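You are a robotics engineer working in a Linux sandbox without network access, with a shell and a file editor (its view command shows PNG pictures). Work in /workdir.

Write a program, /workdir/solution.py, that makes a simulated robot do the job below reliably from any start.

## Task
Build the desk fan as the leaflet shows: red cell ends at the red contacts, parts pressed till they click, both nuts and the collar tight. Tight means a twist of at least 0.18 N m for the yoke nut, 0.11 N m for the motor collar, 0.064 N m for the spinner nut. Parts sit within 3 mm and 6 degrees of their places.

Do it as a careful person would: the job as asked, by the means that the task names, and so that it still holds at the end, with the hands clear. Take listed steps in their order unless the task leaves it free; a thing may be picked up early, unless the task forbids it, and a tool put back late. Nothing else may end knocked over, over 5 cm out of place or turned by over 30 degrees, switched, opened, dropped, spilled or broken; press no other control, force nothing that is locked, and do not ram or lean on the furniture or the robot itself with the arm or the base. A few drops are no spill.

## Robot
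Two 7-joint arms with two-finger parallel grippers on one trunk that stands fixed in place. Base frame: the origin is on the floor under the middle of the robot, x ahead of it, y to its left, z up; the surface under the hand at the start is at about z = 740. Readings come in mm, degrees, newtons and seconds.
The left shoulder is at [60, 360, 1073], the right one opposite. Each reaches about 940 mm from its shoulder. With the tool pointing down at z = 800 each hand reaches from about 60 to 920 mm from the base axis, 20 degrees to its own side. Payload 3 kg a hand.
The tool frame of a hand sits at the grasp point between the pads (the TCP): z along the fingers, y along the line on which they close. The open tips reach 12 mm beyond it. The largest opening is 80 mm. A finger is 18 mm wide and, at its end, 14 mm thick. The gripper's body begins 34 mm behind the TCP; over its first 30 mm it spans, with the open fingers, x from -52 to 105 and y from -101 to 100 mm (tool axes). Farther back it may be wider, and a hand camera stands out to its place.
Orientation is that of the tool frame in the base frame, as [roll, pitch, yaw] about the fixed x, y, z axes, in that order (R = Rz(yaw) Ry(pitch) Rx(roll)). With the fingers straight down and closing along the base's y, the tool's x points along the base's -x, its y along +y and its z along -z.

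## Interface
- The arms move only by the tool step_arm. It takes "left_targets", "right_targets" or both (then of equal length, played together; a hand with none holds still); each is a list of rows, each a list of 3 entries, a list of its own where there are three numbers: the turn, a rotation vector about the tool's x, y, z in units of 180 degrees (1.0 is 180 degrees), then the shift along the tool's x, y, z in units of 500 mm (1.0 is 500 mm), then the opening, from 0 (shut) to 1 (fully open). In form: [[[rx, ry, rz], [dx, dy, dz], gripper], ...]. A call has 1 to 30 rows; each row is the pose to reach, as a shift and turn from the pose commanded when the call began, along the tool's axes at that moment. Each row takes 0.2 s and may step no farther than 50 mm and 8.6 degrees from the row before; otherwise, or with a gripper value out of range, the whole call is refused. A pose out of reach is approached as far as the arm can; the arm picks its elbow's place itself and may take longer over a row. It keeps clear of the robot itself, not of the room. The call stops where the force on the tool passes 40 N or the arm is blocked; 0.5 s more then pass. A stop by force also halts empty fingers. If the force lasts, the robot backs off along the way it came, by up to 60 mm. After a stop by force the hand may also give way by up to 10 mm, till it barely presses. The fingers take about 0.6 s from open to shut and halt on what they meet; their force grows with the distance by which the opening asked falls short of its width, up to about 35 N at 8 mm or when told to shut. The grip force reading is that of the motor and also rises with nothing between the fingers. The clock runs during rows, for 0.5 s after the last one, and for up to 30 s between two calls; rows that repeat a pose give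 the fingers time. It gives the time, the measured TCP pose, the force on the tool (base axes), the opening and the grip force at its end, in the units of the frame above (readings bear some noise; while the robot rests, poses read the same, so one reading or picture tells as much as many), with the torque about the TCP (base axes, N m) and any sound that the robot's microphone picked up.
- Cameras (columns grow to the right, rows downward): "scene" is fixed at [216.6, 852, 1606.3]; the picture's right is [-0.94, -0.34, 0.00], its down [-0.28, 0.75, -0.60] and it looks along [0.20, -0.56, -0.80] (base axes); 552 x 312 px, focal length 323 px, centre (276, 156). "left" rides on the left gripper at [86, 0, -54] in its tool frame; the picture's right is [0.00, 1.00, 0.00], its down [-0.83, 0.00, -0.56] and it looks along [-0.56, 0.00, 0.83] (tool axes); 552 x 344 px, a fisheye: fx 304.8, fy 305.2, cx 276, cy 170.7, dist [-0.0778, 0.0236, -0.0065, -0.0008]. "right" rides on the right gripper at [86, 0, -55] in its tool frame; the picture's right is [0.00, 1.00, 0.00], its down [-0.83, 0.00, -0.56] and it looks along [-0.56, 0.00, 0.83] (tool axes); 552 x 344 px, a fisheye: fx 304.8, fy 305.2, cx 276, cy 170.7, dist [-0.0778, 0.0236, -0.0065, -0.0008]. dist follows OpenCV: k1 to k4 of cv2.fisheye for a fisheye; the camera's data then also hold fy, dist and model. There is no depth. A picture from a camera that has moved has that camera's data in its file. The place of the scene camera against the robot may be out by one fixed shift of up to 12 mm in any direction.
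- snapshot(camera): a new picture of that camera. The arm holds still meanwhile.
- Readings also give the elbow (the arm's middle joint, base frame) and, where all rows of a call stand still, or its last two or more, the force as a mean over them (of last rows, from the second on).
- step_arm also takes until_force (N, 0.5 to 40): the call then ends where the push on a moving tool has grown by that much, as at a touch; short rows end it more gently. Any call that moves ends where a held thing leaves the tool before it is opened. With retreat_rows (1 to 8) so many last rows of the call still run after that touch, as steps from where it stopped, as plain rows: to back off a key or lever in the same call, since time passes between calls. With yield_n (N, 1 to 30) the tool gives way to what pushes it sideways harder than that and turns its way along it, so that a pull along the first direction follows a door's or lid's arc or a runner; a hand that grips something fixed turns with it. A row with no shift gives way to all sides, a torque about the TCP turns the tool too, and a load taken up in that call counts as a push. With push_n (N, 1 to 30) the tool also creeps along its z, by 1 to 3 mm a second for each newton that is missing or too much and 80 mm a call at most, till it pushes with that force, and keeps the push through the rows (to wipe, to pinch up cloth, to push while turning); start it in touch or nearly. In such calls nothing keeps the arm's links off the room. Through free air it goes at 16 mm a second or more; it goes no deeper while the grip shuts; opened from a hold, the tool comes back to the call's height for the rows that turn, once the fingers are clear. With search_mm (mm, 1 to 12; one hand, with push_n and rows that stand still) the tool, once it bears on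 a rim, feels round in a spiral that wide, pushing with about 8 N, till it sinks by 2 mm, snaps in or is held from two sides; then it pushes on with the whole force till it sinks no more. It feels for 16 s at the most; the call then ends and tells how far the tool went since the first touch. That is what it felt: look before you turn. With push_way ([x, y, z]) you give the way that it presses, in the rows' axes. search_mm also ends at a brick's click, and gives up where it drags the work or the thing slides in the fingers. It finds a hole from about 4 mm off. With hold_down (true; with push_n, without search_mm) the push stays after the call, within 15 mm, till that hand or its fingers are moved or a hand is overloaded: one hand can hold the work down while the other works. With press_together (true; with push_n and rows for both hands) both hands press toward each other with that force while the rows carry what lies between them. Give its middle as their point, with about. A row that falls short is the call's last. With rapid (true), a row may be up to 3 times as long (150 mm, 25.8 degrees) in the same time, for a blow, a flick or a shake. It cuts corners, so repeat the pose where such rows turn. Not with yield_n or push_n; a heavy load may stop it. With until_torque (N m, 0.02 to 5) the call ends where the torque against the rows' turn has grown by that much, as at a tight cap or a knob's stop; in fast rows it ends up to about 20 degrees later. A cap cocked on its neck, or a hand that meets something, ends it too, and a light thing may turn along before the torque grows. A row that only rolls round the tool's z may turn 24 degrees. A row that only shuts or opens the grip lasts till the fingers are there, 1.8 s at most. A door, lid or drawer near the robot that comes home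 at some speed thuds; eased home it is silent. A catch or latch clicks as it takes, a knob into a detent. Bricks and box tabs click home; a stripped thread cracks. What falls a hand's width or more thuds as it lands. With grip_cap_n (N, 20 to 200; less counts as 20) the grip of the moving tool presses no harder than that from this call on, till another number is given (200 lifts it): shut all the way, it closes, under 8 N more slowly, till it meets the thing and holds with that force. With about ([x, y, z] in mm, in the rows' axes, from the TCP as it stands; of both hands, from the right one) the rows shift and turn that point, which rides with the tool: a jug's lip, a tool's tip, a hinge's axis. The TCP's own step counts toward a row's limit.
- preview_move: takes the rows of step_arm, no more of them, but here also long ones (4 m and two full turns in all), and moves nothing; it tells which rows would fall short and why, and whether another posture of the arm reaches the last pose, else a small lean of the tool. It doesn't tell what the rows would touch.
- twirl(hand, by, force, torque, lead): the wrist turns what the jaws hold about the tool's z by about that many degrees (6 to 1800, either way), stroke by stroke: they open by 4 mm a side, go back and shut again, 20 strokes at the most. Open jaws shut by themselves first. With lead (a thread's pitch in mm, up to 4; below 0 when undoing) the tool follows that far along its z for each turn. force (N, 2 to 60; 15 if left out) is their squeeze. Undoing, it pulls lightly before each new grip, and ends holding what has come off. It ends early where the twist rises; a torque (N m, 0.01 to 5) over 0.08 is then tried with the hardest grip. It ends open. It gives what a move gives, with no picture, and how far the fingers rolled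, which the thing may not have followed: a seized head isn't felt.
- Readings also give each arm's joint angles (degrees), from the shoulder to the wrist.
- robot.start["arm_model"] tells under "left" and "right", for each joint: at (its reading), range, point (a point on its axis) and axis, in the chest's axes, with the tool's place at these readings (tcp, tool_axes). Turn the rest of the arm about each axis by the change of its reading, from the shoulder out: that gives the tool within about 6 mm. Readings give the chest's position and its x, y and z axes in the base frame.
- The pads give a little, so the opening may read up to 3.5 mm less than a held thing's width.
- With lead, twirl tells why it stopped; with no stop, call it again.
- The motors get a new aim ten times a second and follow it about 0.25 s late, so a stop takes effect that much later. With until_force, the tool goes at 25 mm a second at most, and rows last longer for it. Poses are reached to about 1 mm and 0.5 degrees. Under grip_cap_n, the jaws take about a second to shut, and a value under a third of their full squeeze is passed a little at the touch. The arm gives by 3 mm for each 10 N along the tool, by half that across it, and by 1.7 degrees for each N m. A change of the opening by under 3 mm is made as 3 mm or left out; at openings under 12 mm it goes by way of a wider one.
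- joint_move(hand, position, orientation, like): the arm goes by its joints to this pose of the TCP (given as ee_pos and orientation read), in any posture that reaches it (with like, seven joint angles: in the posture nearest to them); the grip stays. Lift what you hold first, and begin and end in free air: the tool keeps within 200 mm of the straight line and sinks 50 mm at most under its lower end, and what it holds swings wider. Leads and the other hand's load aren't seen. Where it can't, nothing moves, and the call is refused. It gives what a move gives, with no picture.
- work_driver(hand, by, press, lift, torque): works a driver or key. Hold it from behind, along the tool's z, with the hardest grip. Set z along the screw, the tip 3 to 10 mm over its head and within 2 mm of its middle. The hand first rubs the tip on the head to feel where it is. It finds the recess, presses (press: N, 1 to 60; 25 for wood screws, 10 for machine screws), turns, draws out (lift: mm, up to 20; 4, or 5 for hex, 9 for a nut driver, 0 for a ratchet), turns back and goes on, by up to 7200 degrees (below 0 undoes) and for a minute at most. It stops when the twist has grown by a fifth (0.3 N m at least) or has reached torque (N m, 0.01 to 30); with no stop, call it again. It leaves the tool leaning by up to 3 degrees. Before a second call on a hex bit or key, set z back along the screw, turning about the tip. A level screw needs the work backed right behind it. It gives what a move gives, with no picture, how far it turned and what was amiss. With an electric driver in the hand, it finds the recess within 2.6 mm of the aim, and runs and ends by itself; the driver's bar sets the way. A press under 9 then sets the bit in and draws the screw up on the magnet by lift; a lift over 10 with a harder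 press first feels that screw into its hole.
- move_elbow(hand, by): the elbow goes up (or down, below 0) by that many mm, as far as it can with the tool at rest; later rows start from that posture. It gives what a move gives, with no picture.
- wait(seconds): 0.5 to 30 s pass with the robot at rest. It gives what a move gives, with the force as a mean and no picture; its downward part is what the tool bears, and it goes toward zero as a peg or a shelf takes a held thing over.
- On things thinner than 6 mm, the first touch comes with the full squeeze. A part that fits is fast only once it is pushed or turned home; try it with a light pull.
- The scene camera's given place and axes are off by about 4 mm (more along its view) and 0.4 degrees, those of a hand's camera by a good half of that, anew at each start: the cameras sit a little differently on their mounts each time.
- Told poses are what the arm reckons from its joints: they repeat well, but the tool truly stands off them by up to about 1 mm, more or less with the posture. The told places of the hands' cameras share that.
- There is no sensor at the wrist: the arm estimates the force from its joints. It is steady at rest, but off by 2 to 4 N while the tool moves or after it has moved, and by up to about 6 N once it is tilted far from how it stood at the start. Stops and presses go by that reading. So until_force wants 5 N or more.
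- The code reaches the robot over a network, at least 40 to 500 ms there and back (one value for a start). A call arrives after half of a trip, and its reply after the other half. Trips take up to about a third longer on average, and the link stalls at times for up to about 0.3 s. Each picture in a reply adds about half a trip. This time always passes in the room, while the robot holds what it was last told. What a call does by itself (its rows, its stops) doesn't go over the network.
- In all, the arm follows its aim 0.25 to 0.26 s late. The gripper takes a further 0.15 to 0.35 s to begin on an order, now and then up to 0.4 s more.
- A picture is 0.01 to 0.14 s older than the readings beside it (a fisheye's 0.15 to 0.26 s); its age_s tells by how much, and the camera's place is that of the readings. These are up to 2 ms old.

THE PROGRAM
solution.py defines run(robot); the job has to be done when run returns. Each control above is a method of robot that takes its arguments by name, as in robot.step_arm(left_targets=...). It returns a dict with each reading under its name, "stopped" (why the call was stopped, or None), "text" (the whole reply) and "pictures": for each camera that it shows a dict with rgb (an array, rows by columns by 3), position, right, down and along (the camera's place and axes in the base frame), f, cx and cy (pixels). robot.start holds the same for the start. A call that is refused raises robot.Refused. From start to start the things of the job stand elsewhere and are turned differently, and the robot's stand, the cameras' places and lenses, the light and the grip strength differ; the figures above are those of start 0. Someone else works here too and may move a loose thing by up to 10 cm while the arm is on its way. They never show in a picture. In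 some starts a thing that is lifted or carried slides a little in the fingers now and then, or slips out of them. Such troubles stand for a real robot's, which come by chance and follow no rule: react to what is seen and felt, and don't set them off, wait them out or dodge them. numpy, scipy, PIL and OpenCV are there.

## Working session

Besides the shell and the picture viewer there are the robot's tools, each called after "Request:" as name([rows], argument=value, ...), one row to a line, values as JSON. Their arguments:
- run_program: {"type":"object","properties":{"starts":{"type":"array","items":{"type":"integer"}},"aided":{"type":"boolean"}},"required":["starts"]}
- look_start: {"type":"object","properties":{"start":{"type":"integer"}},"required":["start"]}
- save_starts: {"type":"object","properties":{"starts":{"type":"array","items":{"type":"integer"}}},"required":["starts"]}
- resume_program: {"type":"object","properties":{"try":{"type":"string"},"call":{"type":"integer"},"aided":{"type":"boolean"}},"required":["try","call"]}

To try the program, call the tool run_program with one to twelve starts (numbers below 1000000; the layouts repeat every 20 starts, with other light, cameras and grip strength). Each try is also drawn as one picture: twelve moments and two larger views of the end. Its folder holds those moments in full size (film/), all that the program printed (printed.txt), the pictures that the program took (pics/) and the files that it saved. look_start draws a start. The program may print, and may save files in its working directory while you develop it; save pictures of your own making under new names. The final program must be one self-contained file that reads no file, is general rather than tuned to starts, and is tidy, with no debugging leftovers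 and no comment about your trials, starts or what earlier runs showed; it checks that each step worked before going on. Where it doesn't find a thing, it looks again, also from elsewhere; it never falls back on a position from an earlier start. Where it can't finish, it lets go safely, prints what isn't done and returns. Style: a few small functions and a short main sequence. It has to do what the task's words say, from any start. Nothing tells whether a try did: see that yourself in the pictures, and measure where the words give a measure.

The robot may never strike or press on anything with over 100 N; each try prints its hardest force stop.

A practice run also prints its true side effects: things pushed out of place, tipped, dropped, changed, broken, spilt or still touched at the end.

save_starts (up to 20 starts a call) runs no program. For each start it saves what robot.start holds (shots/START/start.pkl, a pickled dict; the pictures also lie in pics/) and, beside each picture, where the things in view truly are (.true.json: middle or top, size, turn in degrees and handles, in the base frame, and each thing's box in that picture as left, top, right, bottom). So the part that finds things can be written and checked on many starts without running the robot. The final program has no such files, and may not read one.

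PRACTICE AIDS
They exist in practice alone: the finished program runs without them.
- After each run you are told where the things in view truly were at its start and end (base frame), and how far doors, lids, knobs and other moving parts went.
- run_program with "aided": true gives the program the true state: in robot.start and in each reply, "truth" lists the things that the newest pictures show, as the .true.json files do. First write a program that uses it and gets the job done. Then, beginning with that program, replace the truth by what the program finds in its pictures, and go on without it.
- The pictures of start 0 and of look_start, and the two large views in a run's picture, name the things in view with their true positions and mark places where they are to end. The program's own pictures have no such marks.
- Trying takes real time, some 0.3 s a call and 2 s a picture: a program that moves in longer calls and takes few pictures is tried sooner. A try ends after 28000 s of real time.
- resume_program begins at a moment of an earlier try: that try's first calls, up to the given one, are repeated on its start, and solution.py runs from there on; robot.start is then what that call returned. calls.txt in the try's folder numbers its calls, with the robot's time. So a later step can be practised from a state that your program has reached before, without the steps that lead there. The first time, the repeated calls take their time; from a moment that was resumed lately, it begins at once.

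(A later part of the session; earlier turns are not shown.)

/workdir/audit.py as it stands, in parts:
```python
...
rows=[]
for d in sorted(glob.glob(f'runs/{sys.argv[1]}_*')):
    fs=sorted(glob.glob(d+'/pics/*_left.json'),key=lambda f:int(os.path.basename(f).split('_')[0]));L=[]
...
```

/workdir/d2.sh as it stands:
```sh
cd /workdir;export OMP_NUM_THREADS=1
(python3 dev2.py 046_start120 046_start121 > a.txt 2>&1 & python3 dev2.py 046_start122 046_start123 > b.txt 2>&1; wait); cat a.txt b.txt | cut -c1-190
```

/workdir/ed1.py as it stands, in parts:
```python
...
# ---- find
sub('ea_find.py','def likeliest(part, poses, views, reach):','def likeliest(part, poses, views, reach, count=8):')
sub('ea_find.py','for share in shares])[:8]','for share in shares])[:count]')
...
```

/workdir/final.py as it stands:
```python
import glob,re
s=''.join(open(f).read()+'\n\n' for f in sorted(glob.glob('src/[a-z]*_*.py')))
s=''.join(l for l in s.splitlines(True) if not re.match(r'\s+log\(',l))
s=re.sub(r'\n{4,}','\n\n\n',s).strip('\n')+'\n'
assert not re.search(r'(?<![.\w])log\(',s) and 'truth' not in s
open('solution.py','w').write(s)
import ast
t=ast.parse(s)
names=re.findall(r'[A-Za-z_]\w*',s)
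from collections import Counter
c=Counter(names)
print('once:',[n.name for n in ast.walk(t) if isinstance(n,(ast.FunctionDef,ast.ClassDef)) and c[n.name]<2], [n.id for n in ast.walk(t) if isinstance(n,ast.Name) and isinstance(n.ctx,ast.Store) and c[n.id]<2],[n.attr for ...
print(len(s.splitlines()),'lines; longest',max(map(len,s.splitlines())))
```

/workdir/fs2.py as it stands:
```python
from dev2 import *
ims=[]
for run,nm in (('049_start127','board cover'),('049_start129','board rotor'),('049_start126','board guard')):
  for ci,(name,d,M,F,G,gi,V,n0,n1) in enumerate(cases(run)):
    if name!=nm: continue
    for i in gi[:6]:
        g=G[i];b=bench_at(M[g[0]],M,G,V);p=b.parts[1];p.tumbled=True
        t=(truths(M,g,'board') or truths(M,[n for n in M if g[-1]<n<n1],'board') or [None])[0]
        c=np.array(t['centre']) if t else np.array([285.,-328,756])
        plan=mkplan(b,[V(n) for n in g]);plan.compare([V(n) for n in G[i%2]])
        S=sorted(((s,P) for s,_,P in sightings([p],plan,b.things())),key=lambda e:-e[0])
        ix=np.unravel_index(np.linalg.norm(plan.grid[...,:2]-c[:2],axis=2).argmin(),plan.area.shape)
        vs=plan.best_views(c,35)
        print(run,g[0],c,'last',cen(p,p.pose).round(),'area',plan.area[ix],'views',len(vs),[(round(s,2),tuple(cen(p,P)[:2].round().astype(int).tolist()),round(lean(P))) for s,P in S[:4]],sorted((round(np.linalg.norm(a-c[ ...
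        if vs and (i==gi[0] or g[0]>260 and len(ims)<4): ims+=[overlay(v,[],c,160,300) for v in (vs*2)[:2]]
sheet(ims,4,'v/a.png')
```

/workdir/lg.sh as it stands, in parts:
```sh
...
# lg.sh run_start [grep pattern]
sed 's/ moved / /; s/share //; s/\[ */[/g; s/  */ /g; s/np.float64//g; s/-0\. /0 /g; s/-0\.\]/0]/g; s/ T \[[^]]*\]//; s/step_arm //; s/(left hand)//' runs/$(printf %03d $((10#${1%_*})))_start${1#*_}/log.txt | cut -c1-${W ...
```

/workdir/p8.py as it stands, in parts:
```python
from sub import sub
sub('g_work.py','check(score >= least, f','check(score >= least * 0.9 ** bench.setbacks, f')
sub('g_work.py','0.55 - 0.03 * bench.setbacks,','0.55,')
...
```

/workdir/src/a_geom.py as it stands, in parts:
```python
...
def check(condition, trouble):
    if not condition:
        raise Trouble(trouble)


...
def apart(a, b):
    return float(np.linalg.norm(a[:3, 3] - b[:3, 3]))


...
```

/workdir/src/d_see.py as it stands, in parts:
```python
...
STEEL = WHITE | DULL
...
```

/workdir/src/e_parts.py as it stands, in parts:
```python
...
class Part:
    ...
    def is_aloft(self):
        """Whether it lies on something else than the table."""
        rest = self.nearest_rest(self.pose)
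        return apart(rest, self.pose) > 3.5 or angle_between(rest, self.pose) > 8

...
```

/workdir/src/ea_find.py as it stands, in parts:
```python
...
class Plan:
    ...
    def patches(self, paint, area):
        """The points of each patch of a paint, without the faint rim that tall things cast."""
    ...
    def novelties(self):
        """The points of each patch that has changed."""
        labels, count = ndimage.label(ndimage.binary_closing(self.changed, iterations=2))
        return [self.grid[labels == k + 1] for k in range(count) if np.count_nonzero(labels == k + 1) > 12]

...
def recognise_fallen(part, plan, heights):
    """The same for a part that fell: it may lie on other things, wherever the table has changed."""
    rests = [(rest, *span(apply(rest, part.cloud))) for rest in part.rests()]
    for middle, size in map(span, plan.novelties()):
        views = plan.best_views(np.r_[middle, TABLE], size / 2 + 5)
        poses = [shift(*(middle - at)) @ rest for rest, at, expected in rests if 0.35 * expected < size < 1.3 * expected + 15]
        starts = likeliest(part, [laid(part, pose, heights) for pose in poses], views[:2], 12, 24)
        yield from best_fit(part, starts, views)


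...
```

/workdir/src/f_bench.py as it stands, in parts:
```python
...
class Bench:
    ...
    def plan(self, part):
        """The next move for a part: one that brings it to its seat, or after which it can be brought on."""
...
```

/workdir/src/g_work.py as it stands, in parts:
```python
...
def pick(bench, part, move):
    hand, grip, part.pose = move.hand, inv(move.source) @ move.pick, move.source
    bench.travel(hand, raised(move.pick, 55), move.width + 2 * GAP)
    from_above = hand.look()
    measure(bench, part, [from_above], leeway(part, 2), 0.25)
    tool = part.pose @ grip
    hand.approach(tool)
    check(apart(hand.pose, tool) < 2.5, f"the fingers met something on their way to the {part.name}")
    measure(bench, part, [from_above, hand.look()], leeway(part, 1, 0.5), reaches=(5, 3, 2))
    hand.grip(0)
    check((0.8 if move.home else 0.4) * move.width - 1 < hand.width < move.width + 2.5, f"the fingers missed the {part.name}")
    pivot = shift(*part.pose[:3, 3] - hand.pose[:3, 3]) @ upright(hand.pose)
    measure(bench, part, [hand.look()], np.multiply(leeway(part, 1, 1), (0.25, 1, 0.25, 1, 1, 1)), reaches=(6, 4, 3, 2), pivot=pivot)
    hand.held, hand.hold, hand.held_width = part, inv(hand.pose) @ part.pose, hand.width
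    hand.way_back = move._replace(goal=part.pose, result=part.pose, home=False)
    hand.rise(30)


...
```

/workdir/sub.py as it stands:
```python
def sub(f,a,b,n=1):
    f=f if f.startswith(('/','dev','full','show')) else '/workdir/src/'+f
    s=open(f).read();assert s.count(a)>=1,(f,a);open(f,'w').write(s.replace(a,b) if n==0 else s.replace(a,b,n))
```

View /workdir/v/a.png

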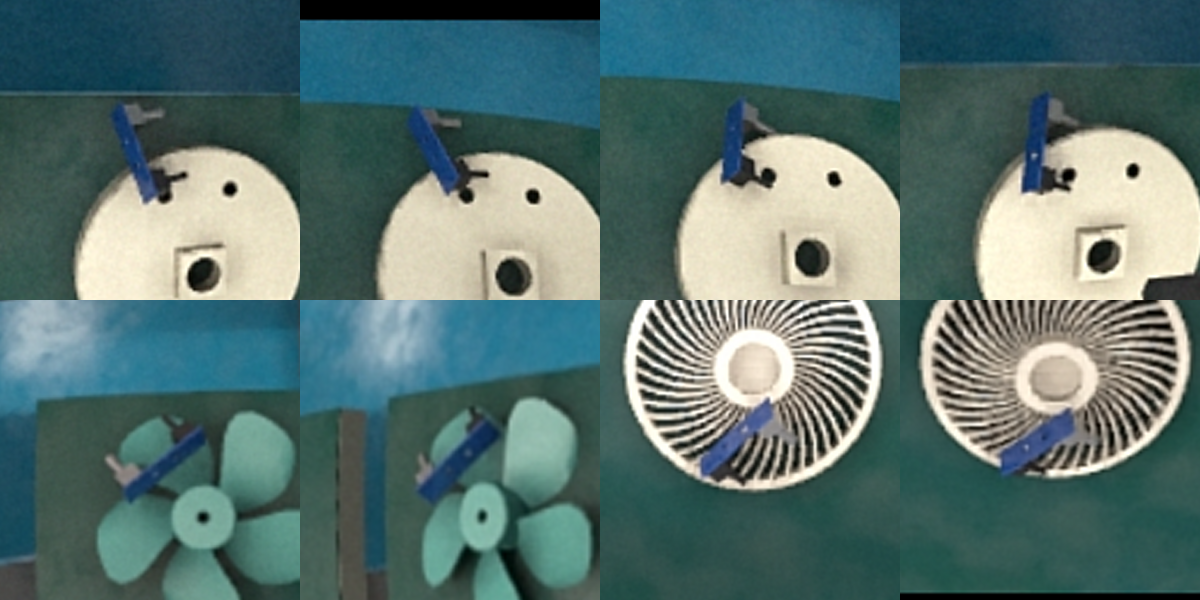

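```bash
cd /workdir && export OMP_NUM_THREADS=1 && python3 - <<'E'
from sub import sub
sub('ea_find.py','''    for middle, size in map(span, plan.novelties()):
''','''    colours = {solid.paint for solid in part.shape if not solid.paint & STEEL}
    for middle, size in map(span, plan.novelties() + [patch for paint in colours for patch in plan.patches(paint, plan.changed)]):
''')
sub('g_work.py','''    check(apart(hand.pose, tool) < 2.5, f"the fingers met''','''    check(apart(hand.pose, tool) < 2.5 + 3 * part.is_aloft(), f"the fingers met''')
sub('g_work.py','''    check((0.8 if move.home else 0.4) * move.width - 1 < hand.width''','''    check((0.8 * move.width - 1 if move.home else 0.8) < hand.width''')
E
python3 fs2.py | sed 's/np.float64//g'; grep -h -B3 'missed the' runs/04[5-9]*/log.txt | grep -c .; grep -h ' w 0\.[0-9] 3[0-9]\| w -0\.[0-9] \| w 0\.[0-9] [0-9]' runs/049*/detail.txt runs/047*/detail.txt | grep -o ' w [-0-9.]* ' | sort | uniq -c
```

```text
049_start127 100 [377. 344. 756.] last [388. 353. 746.] area True views 3 [((0.68), (376, 346), 111), ((0.26), (375, 351), 101), ((0.25), (702, 333), 0), ((0.15), (658, -202), 0)] [(7, 55)]
049_start127 141 [377. 344. 756.] last [378. 345. 755.] area True views 3 [((0.89), (376, 346), 107), ((0.72), (376, 346), 108), ((0.71), (376, 346), 111), ((0.28), (373, 349), 101)] [(5, 58), (268, 17)]
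049_start127 183 [378. 345. 756.] last [378. 345. 754.] area True views 3 [((0.92), (377, 347), 106), ((0.3), (378, 351), 101), ((0.24), (703, 339), 0)] [(25, 98), (79, 18)]
049_start127 227 [376. 351. 756.] last [378. 346. 756.] area True views 3 [((0.68), (375, 354), 108), ((0.44), (377, 354), 107), ((0.26), (373, 355), 0), ((0.2), (657, 397), 0)] [(46, 137), (49, 11)]
049_start127 268 [392. 350. 756.] last [377. 353. 754.] area True views 3 [((0.3), (387, 353), 22), ((0.27), (697, 341), 0), ((0.23), (695, 376), 101), ((0.21), (430, 369), 130)] [(39, 134), (45, 16)]
049_start127 327 [392. 350. 756.] last [684. 337. 762.] area True views 3 [((0.75), (392, 352), 110), ((0.51), (611, 714), 0), ((0.31), (395, 357), 101), ((0.22), (435, 361), 130)] [(40, 136), (46, 16)]
049_start129 372 [ 285. -328.  756.] last [ 291. -328.  746.] area True views 3 [((0.32), (285, -328), 101), ((0.23), (620, 431), 101)] [(45, 129), (361, 30)]
049_start129 409 [ 285. -328.  756.] last [606. 432. 770.] area True views 3 [((0.37), (606, 434), 14), ((0.36), (284, -327), 101), ((0.24), (621, 439), 101)] [(45, 129), (360, 29)]
049_start129 474 [ 285. -328.  756.] last [602. 423. 762.] area True views 3 [((0.4), (736, 632), 0), ((0.28), (284, -327), 101)] [(45, 129), (361, 30)]
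049_start129 515 [ 285. -328.  756.] last [740. 623. 768.] area True views 3 [((0.37), (284, -328), 101)] [(46, 127), (359, 28)]
049_start129 574 [ 285. -328.  756.] last [756. 618. 762.] area True views 3 [((0.38), (646, 486), 0), ((0.36), (643, 443), 0), ((0.28), (284, -327), 101), ((0.27), (282, -329), 101)] [(46, 128), (360, 29)]
049_start129 633 [ 285. -328.  756.] last [643. 484. 773.] area True views 3 [((0.46), (634, 802), 101), ((0.38), (760, 748), 0), ((0.36), (284, -328), 101), ((0.16), (603, -99), 101)] [(45, 128), (359, 27)]
049_start126 174 [ 663. -204.  761.] last [ 661. -203.  749.] area True views 3 [((0.76), (666, -203), 111), ((0.49), (658, -193), 5), ((0.48), (665, -208), 86), ((0.16), (573, 401), 0)] [(5, 58), (297, 57)]
049_start126 231 [ 457. -177.  746.] last [ 455. -158.  746.] area True views 3 [((0.63), (457, -176), 101), ((0.62), (458, -176), 101), ((0.62), (458, -176), 101), ((0.61), (457, -176), 101)] [(8, 55), (172, 144)]
219
     68  w 0.0 
```

```bash
cd /workdir && bash d2.sh | cut -c1-175 | sed 's/| nov.*s ||/||/; s/| nov.*//' ; python3 final.py && python3 -m py_compile solution.py && cp solution.py old/final_run50.py && diff old/final_run48.py solution.py; grep -c 'on purpose\|SPY\|STATE' solution.py; grep -n 'open(\|pickle\|imwrite\|imread\|import os' solution.py
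```

```text
board cover        tilt 101 near 0.63 e3 l106 | far - || ins 0.56 0.55 e1.1 l96 13s
weight cover       tilt 0 near 0.52 e19 l0 | far 0.22 e105 l90 || ins 0.74 0.71 e1.7 l2 3s
cell guard         tilt 102 near 0.69 e2 l100 | far - 
knob cover         tilt 0 near 1.02 e21 l180 | far - || ins 0.73 0.75 e1.6 l3 4s
yoke nut rotor     tilt 13 near 0.77 e4 l0 | far 0.43 e211 l180 || ins 0.58 0.63 e0.9 l15 3s
cap guard          tilt 92 near 0.77 e11 l90 | far 0.44 e23 l0 || ins 0.65 0.62 e1.1 l89 5s
motor guard        tilt 95 near 0.57 e7 l90 | far 0.42 e33 l45 || ins 0.60 0.60 e1.8 l95 7s
badge rotor        tilt None near - | far 0.47 e29 l90 
collar guard       tilt 21 near 0.65 e10 l0 | far 0.42 e143 l95 || ins 0.71 0.70 e0.7 l20 4s
button guard       tilt 5 near 0.43 e13 l0 | far 0.29 e189 l104 || ins 0.47 0.48 e1.3 l5 4s
spinner nut cover  tilt 0 near 0.93 e19 l180 | far - || ins 0.65 0.69 e0.9 l3 4s
weight foot        tilt 90 near 0.94 e2 l90 | far 0.34 e273 l90 || ins 0.63 0.64 e2.4 l89 4s
board guard        tilt 107 near 0.40 e13 l101 | far 0.42 e19 l0 || ins 0.60 0.63 e1.4 l107 11s
cell cover         tilt 12 near 0.77 e3 l90 | far - 
yoke nut cover     tilt 0 near 0.96 e19 l180 | far 0.25 e190 l90 || ins 0.65 0.66 e0.4 l1 4s
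cap cover          tilt 90 near 0.76 e3 l180 | far 0.45 e206 l11 
motor rotor        tilt 90 near 0.73 e0 l90 | far 0.32 e344 l90 || ins 0.43 0.52 e0.6 l90 1s
cell foot          tilt 70 near 0.68 e5 l90 | far - 
board tray         tilt 101 near 0.32 e6 l5 | far - || ins 0.65 0.65 e2.6 l101 12s
weight tray        tilt 40 near 0.47 e6 l90 | far 0.25 e267 l90 || ins 0.39 0.37 e6.7 l21 3s
knob rotor         tilt 14 near 0.88 e4 l0 | far - || ins 0.77 0.76 e2.3 l16 4s
collar rotor       tilt 18 near 0.87 e8 l0 | far 0.35 e18 l0 || ins 0.69 0.70 e1.5 l17 5s
spinner nut guard  tilt None near 0.94 e8 l0 | far 0.17 e23 l90 
board foot         tilt 101 near 0.56 e2 l101 | far 0.26 e182 l122 || ins 0.64 0.64 e2.8 l101 13s
once: ['run'] [] []
1683 lines; longest 156
947c947,948
<     for middle, size in map(span, plan.novelties()):
---
>     colours = {solid.paint for solid in part.shape if not solid.paint & STEEL}
>     for middle, size in map(span, plan.novelties() + [patch for paint in colours for patch in plan.patches(paint, plan.changed)]):
1393c1394
<     check(apart(hand.pose, tool) < 2.5, f"the fingers met something on their way to the {part.name}")
---
>     check(apart(hand.pose, tool) < 2.5 + 3 * part.is_aloft(), f"the fingers met something on their way to the {part.name}")
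1396c1397
<     check((0.8 if move.home else 0.4) * move.width - 1 < hand.width < move.width + 2.5, f"the fingers missed the {part.name}")
---
>     check((0.8 * move.width - 1 if move.home else 0.8) < hand.width < move.width + 2.5, f"the fingers missed the {part.name}")
0
```

Request:
run_program(starts=[156,157,158,159,160,161,162,163,164,165])

```text
start 156: the program ran to its end; ended at 2351 s after 1173 calls; force stops 0; side effects: none; picture: runs/050_start156/film.png
truly, at the start (base frame, mm): desk fan foot middle [447.0, 128.0, 769.0], turned -172.0 degrees; steel weight middle [468.0, 480.0, 750.0], turned 107.0 degrees; teal yoke middle [452.0, 564.0, 789.0], turned 6.0 degrees; teal rotor middle [352.0, -69.0, 752.0], turned -173.0 degrees; green cell middle [315.0, 171.0, 754.0], turned -86.0 degrees; green cell middle [318.0, 127.0, 754.0], turned -86.0 degrees; control board middle [255.0, 144.0, 753.0], turned -96.0 degrees; foot cover middle [341.0, 387.0, 755.0], turned -81.0 degrees; teal button middle [276.0, 272.0, 745.0], turned -85.0 degrees; speed knob middle [245.0, -139.0, 746.0], turned 38.0 degrees; yoke nut middle [375.0, -204.0, 749.0], turned -37.0 degrees; fan drum middle [530.0, 329.0, 774.0], turned -87.0 degrees; pivot cap middle [315.0, -248.0, 747.0], turned 15.0 degrees; pivot cap middle [247.0, -76.0, 747.0], turned -96.0 degrees; fan motor middle [640.0, -199.0, 756.0], turned -155.0 degrees; motor collar middle [466.0, -222.0, 750.0], turned -90.0 degrees
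truly, at the end (base frame, mm): desk fan foot middle [438.0, 127.0, 769.0], turned 100.0 degrees; teal yoke middle [437.0, 127.0, 819.0], turned -81.0 degrees; teal rotor middle [437.0, 124.0, 855.0], turned -165.0 degrees; foot cover middle [438.0, 127.0, 767.0], turned 100.0 degrees; fan drum middle [437.0, 127.0, 840.0], turned -81.0 degrees; pivot cap middle [424.0, 208.0, 866.0], turned -81.0 degrees; pivot cap middle [451.0, 46.0, 866.0], turned -81.0 degrees; motor collar middle [437.0, 127.0, 830.0], turned -114.0 degrees; fan guard middle [437.0, 127.0, 882.0], turned -119.0 degrees; hub cap middle [437.0, 127.0, 893.0], turned -24.0 degrees

start 157: the program ran to its end; ended at 2521 s after 1318 calls; force stops 0; side effects: none; picture: runs/050_start157/film.png
truly, at the start (base frame, mm): desk fan foot middle [548.0, 63.0, 769.0], turned 144.0 degrees; steel weight middle [322.0, 467.0, 750.0], turned 8.0 degrees; teal yoke middle [549.0, 497.0, 789.0], turned 42.0 degrees; teal rotor middle [340.0, -118.0, 752.0], turned -163.0 degrees; green cell middle [300.0, 163.0, 754.0], turned -86.0 degrees; green cell middle [303.0, 119.0, 754.0], turned -86.0 degrees; control board middle [390.0, 134.0, 746.0], turned -120.0 degrees; foot cover middle [356.0, 311.0, 755.0], turned -98.0 degrees; teal button middle [422.0, 56.0, 745.0], turned 144.0 degrees; speed knob middle [657.0, -84.0, 746.0], turned -127.0 degrees; yoke nut middle [572.0, -271.0, 749.0], turned 58.0 degrees; fan drum middle [567.0, 284.0, 774.0], turned -95.0 degrees; pivot cap middle [517.0, -390.0, 747.0], turned 79.0 degrees; pivot cap middle [708.0, -191.0, 747.0], turned -143.0 degrees; fan motor middle [393.0, -248.0, 756.0], turned 165.0 degrees; motor collar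 middle [481.0, -282.0, 750.0], turned -74.0 degrees
truly, at the end (base frame, mm): desk fan foot middle [465.0, 653.0, 769.0], turned 82.0 degrees; teal yoke middle [465.0, 653.0, 819.0], turned -97.0 degrees; teal rotor middle [469.0, 654.0, 855.0], turned -80.0 degrees; foot cover middle [465.0, 653.0, 767.0], turned 81.0 degrees; fan drum middle [465.0, 653.0, 840.0], turned -97.0 degrees; pivot cap middle [455.0, 572.0, 866.0], turned -98.0 degrees; pivot cap middle [476.0, 735.0, 866.0], turned 82.0 degrees; motor collar middle [465.0, 653.0, 830.0], turned 9.0 degrees; fan guard middle [465.0, 653.0, 882.0], turned -4.0 degrees; hub cap middle [465.0, 653.0, 893.0], turned 160.0 degrees
Setback: the foot is not where it should be

start 158: the program ran to its end; ended at 2525 s after 1308 calls; force stops 0; side effects: none; picture: runs/050_start158/film.png
truly, at the start (base frame, mm): desk fan foot middle [489.0, 176.0, 769.0], turned -43.0 degrees; steel weight middle [344.0, 621.0, 750.0], turned -175.0 degrees; teal yoke middle [563.0, 622.0, 789.0], turned 146.0 degrees; teal rotor middle [335.0, -27.0, 752.0], turned -87.0 degrees; green cell middle [291.0, 243.0, 754.0], turned -116.0 degrees; green cell middle [272.0, 204.0, 754.0], turned -116.0 degrees; control board middle [294.0, 124.0, 746.0], turned -142.0 degrees; foot cover middle [330.0, 403.0, 755.0], turned -88.0 degrees; teal button middle [350.0, 208.0, 745.0], turned -101.0 degrees; speed knob middle [356.0, -248.0, 746.0], turned -131.0 degrees; yoke nut middle [357.0, -143.0, 749.0], turned -83.0 degrees; fan drum middle [493.0, 404.0, 774.0], turned -85.0 degrees; pivot cap middle [283.0, -137.0, 747.0], turned -35.0 degrees; pivot cap middle [227.0, -19.0, 747.0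], turned -23.0 degrees; fan motor middle [680.0, -193.0, 756.0], turned 69.0 degrees; motor collar middle [556.0, -203.0, 750.0], turned 22.0 degrees
truly, at the end (base frame, mm): desk fan foot middle [483.0, 177.0, 769.0], turned -142.0 degrees; teal yoke middle [483.0, 178.0, 819.0], turned 36.0 degrees; teal rotor middle [487.0, 177.0, 855.0], turned -86.0 degrees; foot cover middle [483.0, 177.0, 767.0], turned -143.0 degrees; speed knob middle [442.0, 200.0, 777.0], turned 161.0 degrees; yoke nut middle [483.0, 177.0, 791.0], turned -180.0 degrees; fan drum middle [483.0, 178.0, 840.0], turned -144.0 degrees; pivot cap middle [550.0, 226.0, 866.0], turned 36.0 degrees; pivot cap middle [417.0, 129.0, 866.0], turned -144.0 degrees; motor collar middle [483.0, 178.0, 830.0], turned -69.0 degrees; fan guard middle [483.0, 178.0, 882.0], turned -43.0 degrees; hub cap middle [483.0, 178.0, 893.0], turned -147.0 degrees; cell cradle middle [290.0, -930.0, 744.0], turned -90.0 degrees
Setback: the weight slipped out of the fingers

start 159: the program ran to its end; ended at 2448 s after 1276 calls; force stops 0; side effects: none; picture: runs/050_start159/film.png
truly, at the start (base frame, mm): desk fan foot middle [579.0, 133.0, 769.0], turned -154.0 degrees; steel weight middle [392.0, 563.0, 750.0], turned -131.0 degrees; teal yoke middle [567.0, 530.0, 789.0], turned 127.0 degrees; teal rotor middle [412.0, -74.0, 752.0], turned -85.0 degrees; green cell middle [380.0, 146.0, 754.0], turned -88.0 degrees; green cell middle [382.0, 102.0, 754.0], turned -88.0 degrees; control board middle [457.0, 192.0, 746.0], turned 84.0 degrees; foot cover middle [393.0, 333.0, 755.0], turned -85.0 degrees; teal button middle [329.0, -169.0, 745.0], turned 62.0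 degrees; speed knob middle [448.0, 117.0, 746.0], turned -162.0 degrees; yoke nut middle [478.0, -214.0, 749.0], turned -84.0 degrees; fan drum middle [595.0, 335.0, 774.0], turned -90.0 degrees; pivot cap middle [763.0, -303.0, 747.0], turned 50.0 degrees; pivot cap middle [779.0, -92.0, 747.0], turned 171.0 degrees; fan motor middle [568.0, -307.0, 756.0], turned -58.0 degrees; motor collar middle [546.0, -181.0, 750.0], turned -92.0 degrees
truly, at the end (base frame, mm): teal yoke middle [593.0, 131.0, 819.0], turned -39.0 degrees; teal rotor middle [595.0, 132.0, 855.0], turned -57.0 degrees; foot cover middle [592.0, 130.0, 767.0], turned 141.0 degrees; fan drum middle [593.0, 131.0, 840.0], turned -39.0 degrees; pivot cap middle [656.0, 79.0, 866.0], turned -39.0 degrees; pivot cap middle [529.0, 182.0, 866.0], turned 141.0 degrees; motor collar middle [593.0, 131.0, 830.0], turned -116.0 degrees; fan guard middle [593.0, 131.0, 882.0], turned -75.0 degrees; hub cap middle [593.0, 131.0, 893.0], turned -54.0 degrees

start 160: the program ran to its end; ended at 2389 s after 1259 calls; force stops 0; side effects: none; picture: runs/050_start160/film.png
truly, at the start (base frame, mm): desk fan foot middle [671.0, 236.0, 769.0], turned -29.0 degrees; steel weight middle [466.0, 548.0, 750.0], turned -88.0 degrees; teal yoke middle [490.0, 665.0, 789.0], turned -174.0 degrees; teal rotor middle [456.0, 71.0, 752.0], turned -137.0 degrees; green cell middle [488.0, 293.0, 754.0], turned -99.0 degrees; green cell middle [481.0, 249.0, 754.0], turned -99.0 degrees; control board middle [369.0, 415.0, 746.0], turned -86.0 degrees; foot cover middle [473.0, 422.0, 755.0], turned -87.0 degrees; teal button middle [545.0, 264.0, 745.0], turned -16.0 degrees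; speed knob middle [482.0, -157.0, 746.0], turned -42.0 degrees; yoke nut middle [465.0, -60.0, 749.0], turned -65.0 degrees; fan drum middle [644.0, 464.0, 774.0], turned -86.0 degrees; pivot cap middle [425.0, -170.0, 747.0], turned -72.0 degrees; pivot cap middle [853.0, -89.0, 747.0], turned 9.0 degrees; fan motor middle [540.0, -201.0, 756.0], turned 69.0 degrees; motor collar middle [686.0, -213.0, 750.0], turned 22.0 degrees
truly, at the end (base frame, mm): teal yoke middle [669.0, 234.0, 819.0], turned 85.0 degrees; teal rotor middle [671.0, 231.0, 855.0], turned -142.0 degrees; foot cover middle [669.0, 234.0, 767.0], turned -94.0 degrees; speed knob middle [624.0, 218.0, 777.0], turned -76.0 degrees; fan drum middle [669.0, 234.0, 840.0], turned -95.0 degrees; pivot cap middle [676.0, 315.0, 866.0], turned -95.0 degrees; pivot cap middle [662.0, 152.0, 866.0], turned -94.0 degrees; motor collar middle [669.0, 234.0, 830.0], turned -73.0 degrees; fan guard middle [669.0, 234.0, 882.0], turned -23.0 degrees; hub cap middle [669.0, 234.0, 894.0], turned -136.0 degrees; cell cradle middle [440.0, -880.0, 744.0], turned -90.0 degrees

start 161: the program ran to its end; ended at 2037 s after 835 calls; force stops 0; side effects: none; picture: runs/050_start161/film.png
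truly, at the start (base frame, mm): desk fan foot middle [532.0, 109.0, 769.0], turned -79.0 degrees; steel weight middle [312.0, 521.0, 750.0], turned 59.0 degrees; teal yoke middle [580.0, 492.0, 789.0], turned 168.0 degrees; teal rotor middle [359.0, -51.0, 752.0], turned -14.0 degrees; green cell middle [402.0, 211.0, 754.0], turned -88.0 degrees; green cell middle [403.0, 167.0, 754.0], turned -88.0 degrees; control board middle [305.0, 197.0, 746.0], turned -141.0 degrees; foot cover middle [364.0, 338.0, 755.0], turned -82.0 degrees; teal button middle [649.0, 184.0, 745.0], turned 97.0 degrees; speed knob middle [356.0, 89.0, 746.0], turned 100.0 degrees; yoke nut middle [423.0, -165.0, 749.0], turned 86.0 degrees; fan drum middle [560.0, 326.0, 774.0], turned -89.0 degrees; pivot cap middle [644.0, -203.0, 747.0], turned 174.0 degrees; pivot cap middle [594.0, -246.0, 747.0], turned 25.0 degrees; fan motor middle [725.0, -122.0, 756.0], turned -158.0 degrees; motor collar middle [543.0, -336.0, 750.0], turned -3.0 degrees
truly, at the end (base frame, mm): desk fan foot middle [532.0, 110.0, 769.0], turned -80.0 degrees; steel weight middle [532.0, 110.0, 756.0], turned -158.0 degrees; teal yoke middle [565.0, 311.0, 838.0], turned 90.0 degrees; teal rotor middle [359.0, -51.0, 752.0], turned -14.0 degrees; foot cover middle [532.0, 110.0, 767.0], turned -80.0 degrees; teal button middle [484.0, 121.0, 776.0], turned 28.0 degrees; speed knob middle [493.0, 83.0, 777.0], turned 112.0 degrees; yoke nut middle [423.0, -165.0, 749.0], turned 86.0 degrees; fan drum middle [560.0, 327.0, 774.0], turned -89.0 degrees; pivot cap middle [644.0, -203.0, 747.0], turned 174.0 degrees; pivot cap middle [594.0, -246.0, 747.0], turned 25.0 degrees; fan motor middle [725.0,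 -122.0, 756.0], turned -158.0 degrees; motor collar middle [543.0, -336.0, 750.0], turned -3.0 degrees; spinner nut middle [404.0, -251.0, 746.0], turned -98.0 degrees; fan guard middle [539.0, -101.0, 752.0], turned -91.0 degrees; hub cap middle [447.0, -369.0, 746.0], turned -153.0 degrees
Setback: the board slipped out of the fingers
Setback: the board slipped out of the fingers
Setback: the weight slipped out of the fingers
Setback: the weight is not where it should be
Setback: the yoke slipped out of the fingers
Setback: the yoke is not where it should be
Setback: the yoke is not where it should be
Setback: the yoke is not where it should be
Setback: the yoke is not where it should be
Setback: the yoke is not where it should be
Setback: the yoke is not where it should be
Not done: yoke, yoke nut, drum, cap, cap, motor, collar, rotor, spinner nut, guard, badge

start 162: the program ran to its end; ended at 2480 s after 1279 calls; force stops 0; side effects: none; picture: runs/050_start162/film.png
truly, at the start (base frame, mm): desk fan foot middle [665.0, 184.0, 769.0], turned -93.0 degrees; steel weight middle [479.0, 553.0, 750.0], turned -89.0 degrees; teal yoke middle [697.0, 544.0, 789.0], turned 170.0 degrees; teal rotor middle [515.0, -3.0, 752.0], turned -93.0 degrees; green cell middle [455.0, 251.0, 754.0], turned -72.0 degrees; green cell middle [469.0, 209.0, 754.0], turned -72.0 degrees; control board middle [495.0, 130.0, 746.0], turned -21.0 degrees; foot cover middle [506.0, 386.0, 755.0], turned -95.0 degrees; teal button middle [792.0, 151.0, 745.0], turned -25.0 degrees; speed knob middle [473.0, -98.0, 746.0], turned 104.0 degrees; yoke nut middle [554.0, -121.0, 749.0], turned -19.0 degrees; fan drum middle [691.0, 386.0, 774.0], turned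 -90.0 degrees; pivot cap middle [618.0, -268.0, 747.0], turned -110.0 degrees; pivot cap middle [756.0, -152.0, 747.0], turned -165.0 degrees; fan motor middle [464.0, -230.0, 756.0], turned -30.0 degrees; motor collar middle [661.0, -171.0, 750.0], turned 53.0 degrees
truly, at the end (base frame, mm): teal yoke middle [671.0, 185.0, 819.0], turned -46.0 degrees; teal rotor middle [674.0, 183.0, 855.0], turned -123.0 degrees; foot cover middle [671.0, 185.0, 767.0], turned 133.0 degrees; fan drum middle [671.0, 185.0, 840.0], turned 134.0 degrees; pivot cap middle [614.0, 244.0, 866.0], turned -46.0 degrees; pivot cap middle [728.0, 126.0, 866.0], turned -46.0 degrees; motor collar middle [671.0, 185.0, 830.0], turned 7.0 degrees; fan guard middle [671.0, 185.0, 882.0], turned -46.0 degrees; hub cap middle [671.0, 185.0, 894.0], turned -148.0 degrees
Setback: the cap is not where it should be

start 163: the program ran to its end; ended at 2440 s after 1259 calls; force stops 0; side effects: none; picture: runs/050_start163/film.png
truly, at the start (base frame, mm): desk fan foot middle [504.0, 164.0, 769.0], turned 8.0 degrees; steel weight middle [302.0, 548.0, 750.0], turned -128.0 degrees; teal yoke middle [458.0, 582.0, 789.0], turned 154.0 degrees; teal rotor middle [347.0, -25.0, 752.0], turned -89.0 degrees; green cell middle [316.0, 241.0, 754.0], turned -69.0 degrees; green cell middle [331.0, 200.0, 754.0], turned -69.0 degrees; control board middle [266.0, -133.0, 746.0], turned -60.0 degrees; foot cover middle [301.0, 405.0, 755.0], turned 1.0 degrees; teal button middle [330.0, 134.0, 745.0], turned 76.0 degrees; speed knob middle [290.0, -224.0, 746.0], turned -161.0 degrees; yoke nut middle [376.0, -171.0, 749.0], turned -21.0 degrees; fan drum middle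 [499.0, 368.0, 774.0], turned -71.0 degrees; pivot cap middle [441.0, -301.0, 747.0], turned 33.0 degrees; pivot cap middle [505.0, -119.0, 747.0], turned -121.0 degrees; fan motor middle [655.0, -118.0, 756.0], turned -43.0 degrees; motor collar middle [450.0, -135.0, 750.0], turned -90.0 degrees
truly, at the end (base frame, mm): desk fan foot middle [508.0, 156.0, 769.0], turned -124.0 degrees; teal yoke middle [508.0, 157.0, 819.0], turned 56.0 degrees; teal rotor middle [511.0, 157.0, 855.0], turned -82.0 degrees; foot cover middle [508.0, 156.0, 767.0], turned -124.0 degrees; speed knob middle [461.0, 165.0, 777.0], turned 121.0 degrees; fan drum middle [508.0, 157.0, 840.0], turned -124.0 degrees; pivot cap middle [462.0, 89.0, 866.0], turned -124.0 degrees; pivot cap middle [554.0, 225.0, 866.0], turned 56.0 degrees; motor collar middle [508.0, 157.0, 830.0], turned -176.0 degrees; fan guard middle [508.0, 157.0, 882.0], turned -148.0 degrees; hub cap middle [508.0, 157.0, 893.0], turned -159.0 degrees; cell cradle middle [290.0, -930.0, 744.0], turned -90.0 degrees
Setback: the collar is tight before it is down

start 164: the program ran to its end; ended at 2804 s after 1281 calls; force stops 0; side effects: none; picture: runs/050_start164/film.png
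truly, at the start (base frame, mm): desk fan foot middle [467.0, 167.0, 769.0], turned -106.0 degrees; steel weight middle [284.0, 614.0, 750.0], turned -20.0 degrees; teal yoke middle [526.0, 613.0, 789.0], turned 117.0 degrees; teal rotor middle [277.0, 32.0, 752.0], turned -90.0 degrees; green cell middle [306.0, 263.0, 754.0], turned -104.0 degrees; green cell middle [296.0, 220.0, 754.0], turned -104.0 degrees; control board middle [224.0, 164.0, 746.0], turned 92.0 degrees; foot cover middle [339.0, 454.0, 755.0], turned -10.0 degrees; teal button middle [360.0, 201.0, 745.0], turned 84.0 degrees; speed knob middle [298.0, -205.0, 746.0], turned 62.0 degrees; yoke nut middle [347.0, -129.0, 749.0], turned 47.0 degrees; fan drum middle [527.0, 376.0, 774.0], turned -173.0 degrees; pivot cap middle [247.0, -230.0, 747.0], turned 156.0 degrees; pivot cap middle [351.0, -279.0, 747.0], turned -155.0 degrees; fan motor middle [628.0, -290.0, 756.0], turned -86.0 degrees; motor collar middle [456.0, -144.0, 750.0], turned -65.0 degrees
truly, at the end (base frame, mm): teal yoke middle [455.0, 160.0, 819.0], turned -39.0 degrees; teal rotor middle [458.0, 159.0, 855.0], turned -98.0 degrees; foot cover middle [455.0, 160.0, 767.0], turned 140.0 degrees; fan drum middle [455.0, 160.0, 840.0], turned -39.0 degrees; pivot cap middle [519.0, 109.0, 866.0], turned 141.0 degrees; pivot cap middle [391.0, 211.0, 866.0], turned 141.0 degrees; motor collar middle [455.0, 160.0, 830.0], turned -134.0 degrees; fan guard middle [455.0, 160.0, 882.0], turned -68.0 degrees; hub cap middle [455.0, 160.0, 894.0], turned -23.0 degrees; cell cradle middle [290.0, -930.0, 744.0], turned -90.0 degrees
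Setback: not found: board

start 165: the program ran to its end; ended at 2839 s after 1259 calls; force stops 0; side effects: none; picture: runs/050_start165/film.png
truly, at the start (base frame, mm): desk fan foot middle [624.0, 113.0, 769.0], turned -109.0 degrees; steel weight middle [419.0, 497.0, 750.0], turned -123.0 degrees; teal yoke middle [562.0, 504.0, 789.0], turned 49.0 degrees; teal rotor middle [494.0, -66.0, 752.0], turned -92.0 degrees; green cell middle [428.0, 212.0, 754.0], turned -107.0 degrees; green cell middle [415.0, 170.0, 754.0], turned -107.0 degrees; control board middle [492.0, 107.0, 746.0], turned -174.0 degrees; foot cover middle [470.0, 335.0, 755.0], turned -90.0 degrees; teal button middle [382.0, 49.0, 745.0], turned 148.0 degrees; speed knob middle [458.0, 35.0, 746.0], turned -92.0 degrees; yoke nut middle [511.0, -230.0, 749.0], turned 92.0 degrees; fan drum middle [635.0, 307.0, 774.0], turned -91.0 degrees; pivot cap middle [681.0, -259.0, 747.0], turned 138.0 degrees; pivot cap middle [594.0, -255.0, 747.0], turned -142.0 degrees; fan motor middle [659.0, -340.0, 756.0], turned -96.0 degrees; motor collar middle [591.0, -186.0, 750.0], turned -100.0 degrees
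truly, at the end (base frame, mm): teal yoke middle [645.0, 117.0, 819.0], turned -173.0 degrees; teal rotor middle [645.0, 120.0, 855.0], turned 21.0 degrees; foot cover middle [645.0, 117.0, 767.0], turned -174.0 degrees; fan drum middle [645.0, 117.0, 840.0], turned -173.0 degrees; pivot cap middle [727.0, 127.0, 866.0], turned -174.0 degrees; pivot cap middle [564.0, 107.0, 866.0], turned 7.0 degrees; motor collar middle [645.0, 117.0, 830.0], turned -94.0 degrees; fan guard middle [645.0, 117.0, 882.0], turned -83.0 degrees; hub cap middle [645.0, 117.0, 894.0], turned -128.0 degrees
Setback: the fingers missed the cover
```

```bash
cd /workdir && export OMP_NUM_THREADS=1 && cmp solution.py runs/050_start156/solution.py && cmp solution.py old/final_run50.py && echo "solution.py = file of run 050"; sed -i "s/^for d in sorted(glob.glob(f'runs\/{sys.argv\[1\]}_\*')):/for d in [d for d in sorted(glob.glob(f'runs\/{sys.argv[1]}_*')) if 'Not done' not in open(d+'\/printed.txt').read()]:/" audit.py && rm -f v/audit?.png && python3 audit.py 050 2>&1 | cut -c1-60
```

```text
solution.py = file of run 050
runs/050_start156 [760, 759, 759, 774, 774, 773, 773, 766, 7
runs/050_start157 [760, 760, 760, 760, 760, 760, 772, 772, 7
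runs/050_start158 [760, 759, 760, 774, 774, 729, 774, 773, 7
runs/050_start159 [760, 760, 760, 774, 771, 772, 773, 771, 7
runs/050_start160 [760, 760, 759, 772, 772, 775, 773, 774, 7
runs/050_start162 [760, 760, 759, 772, 772, 772, 772, 774, 7
runs/050_start163 [760, 760, 760, 772, 772, 773, 773, 767, 7
runs/050_start164 [759, 759, 759, 774, 774, 774, 773, 765, 7
runs/050_start165 [760, 760, 760, 771, 775, 771, 773, 774, 7
```

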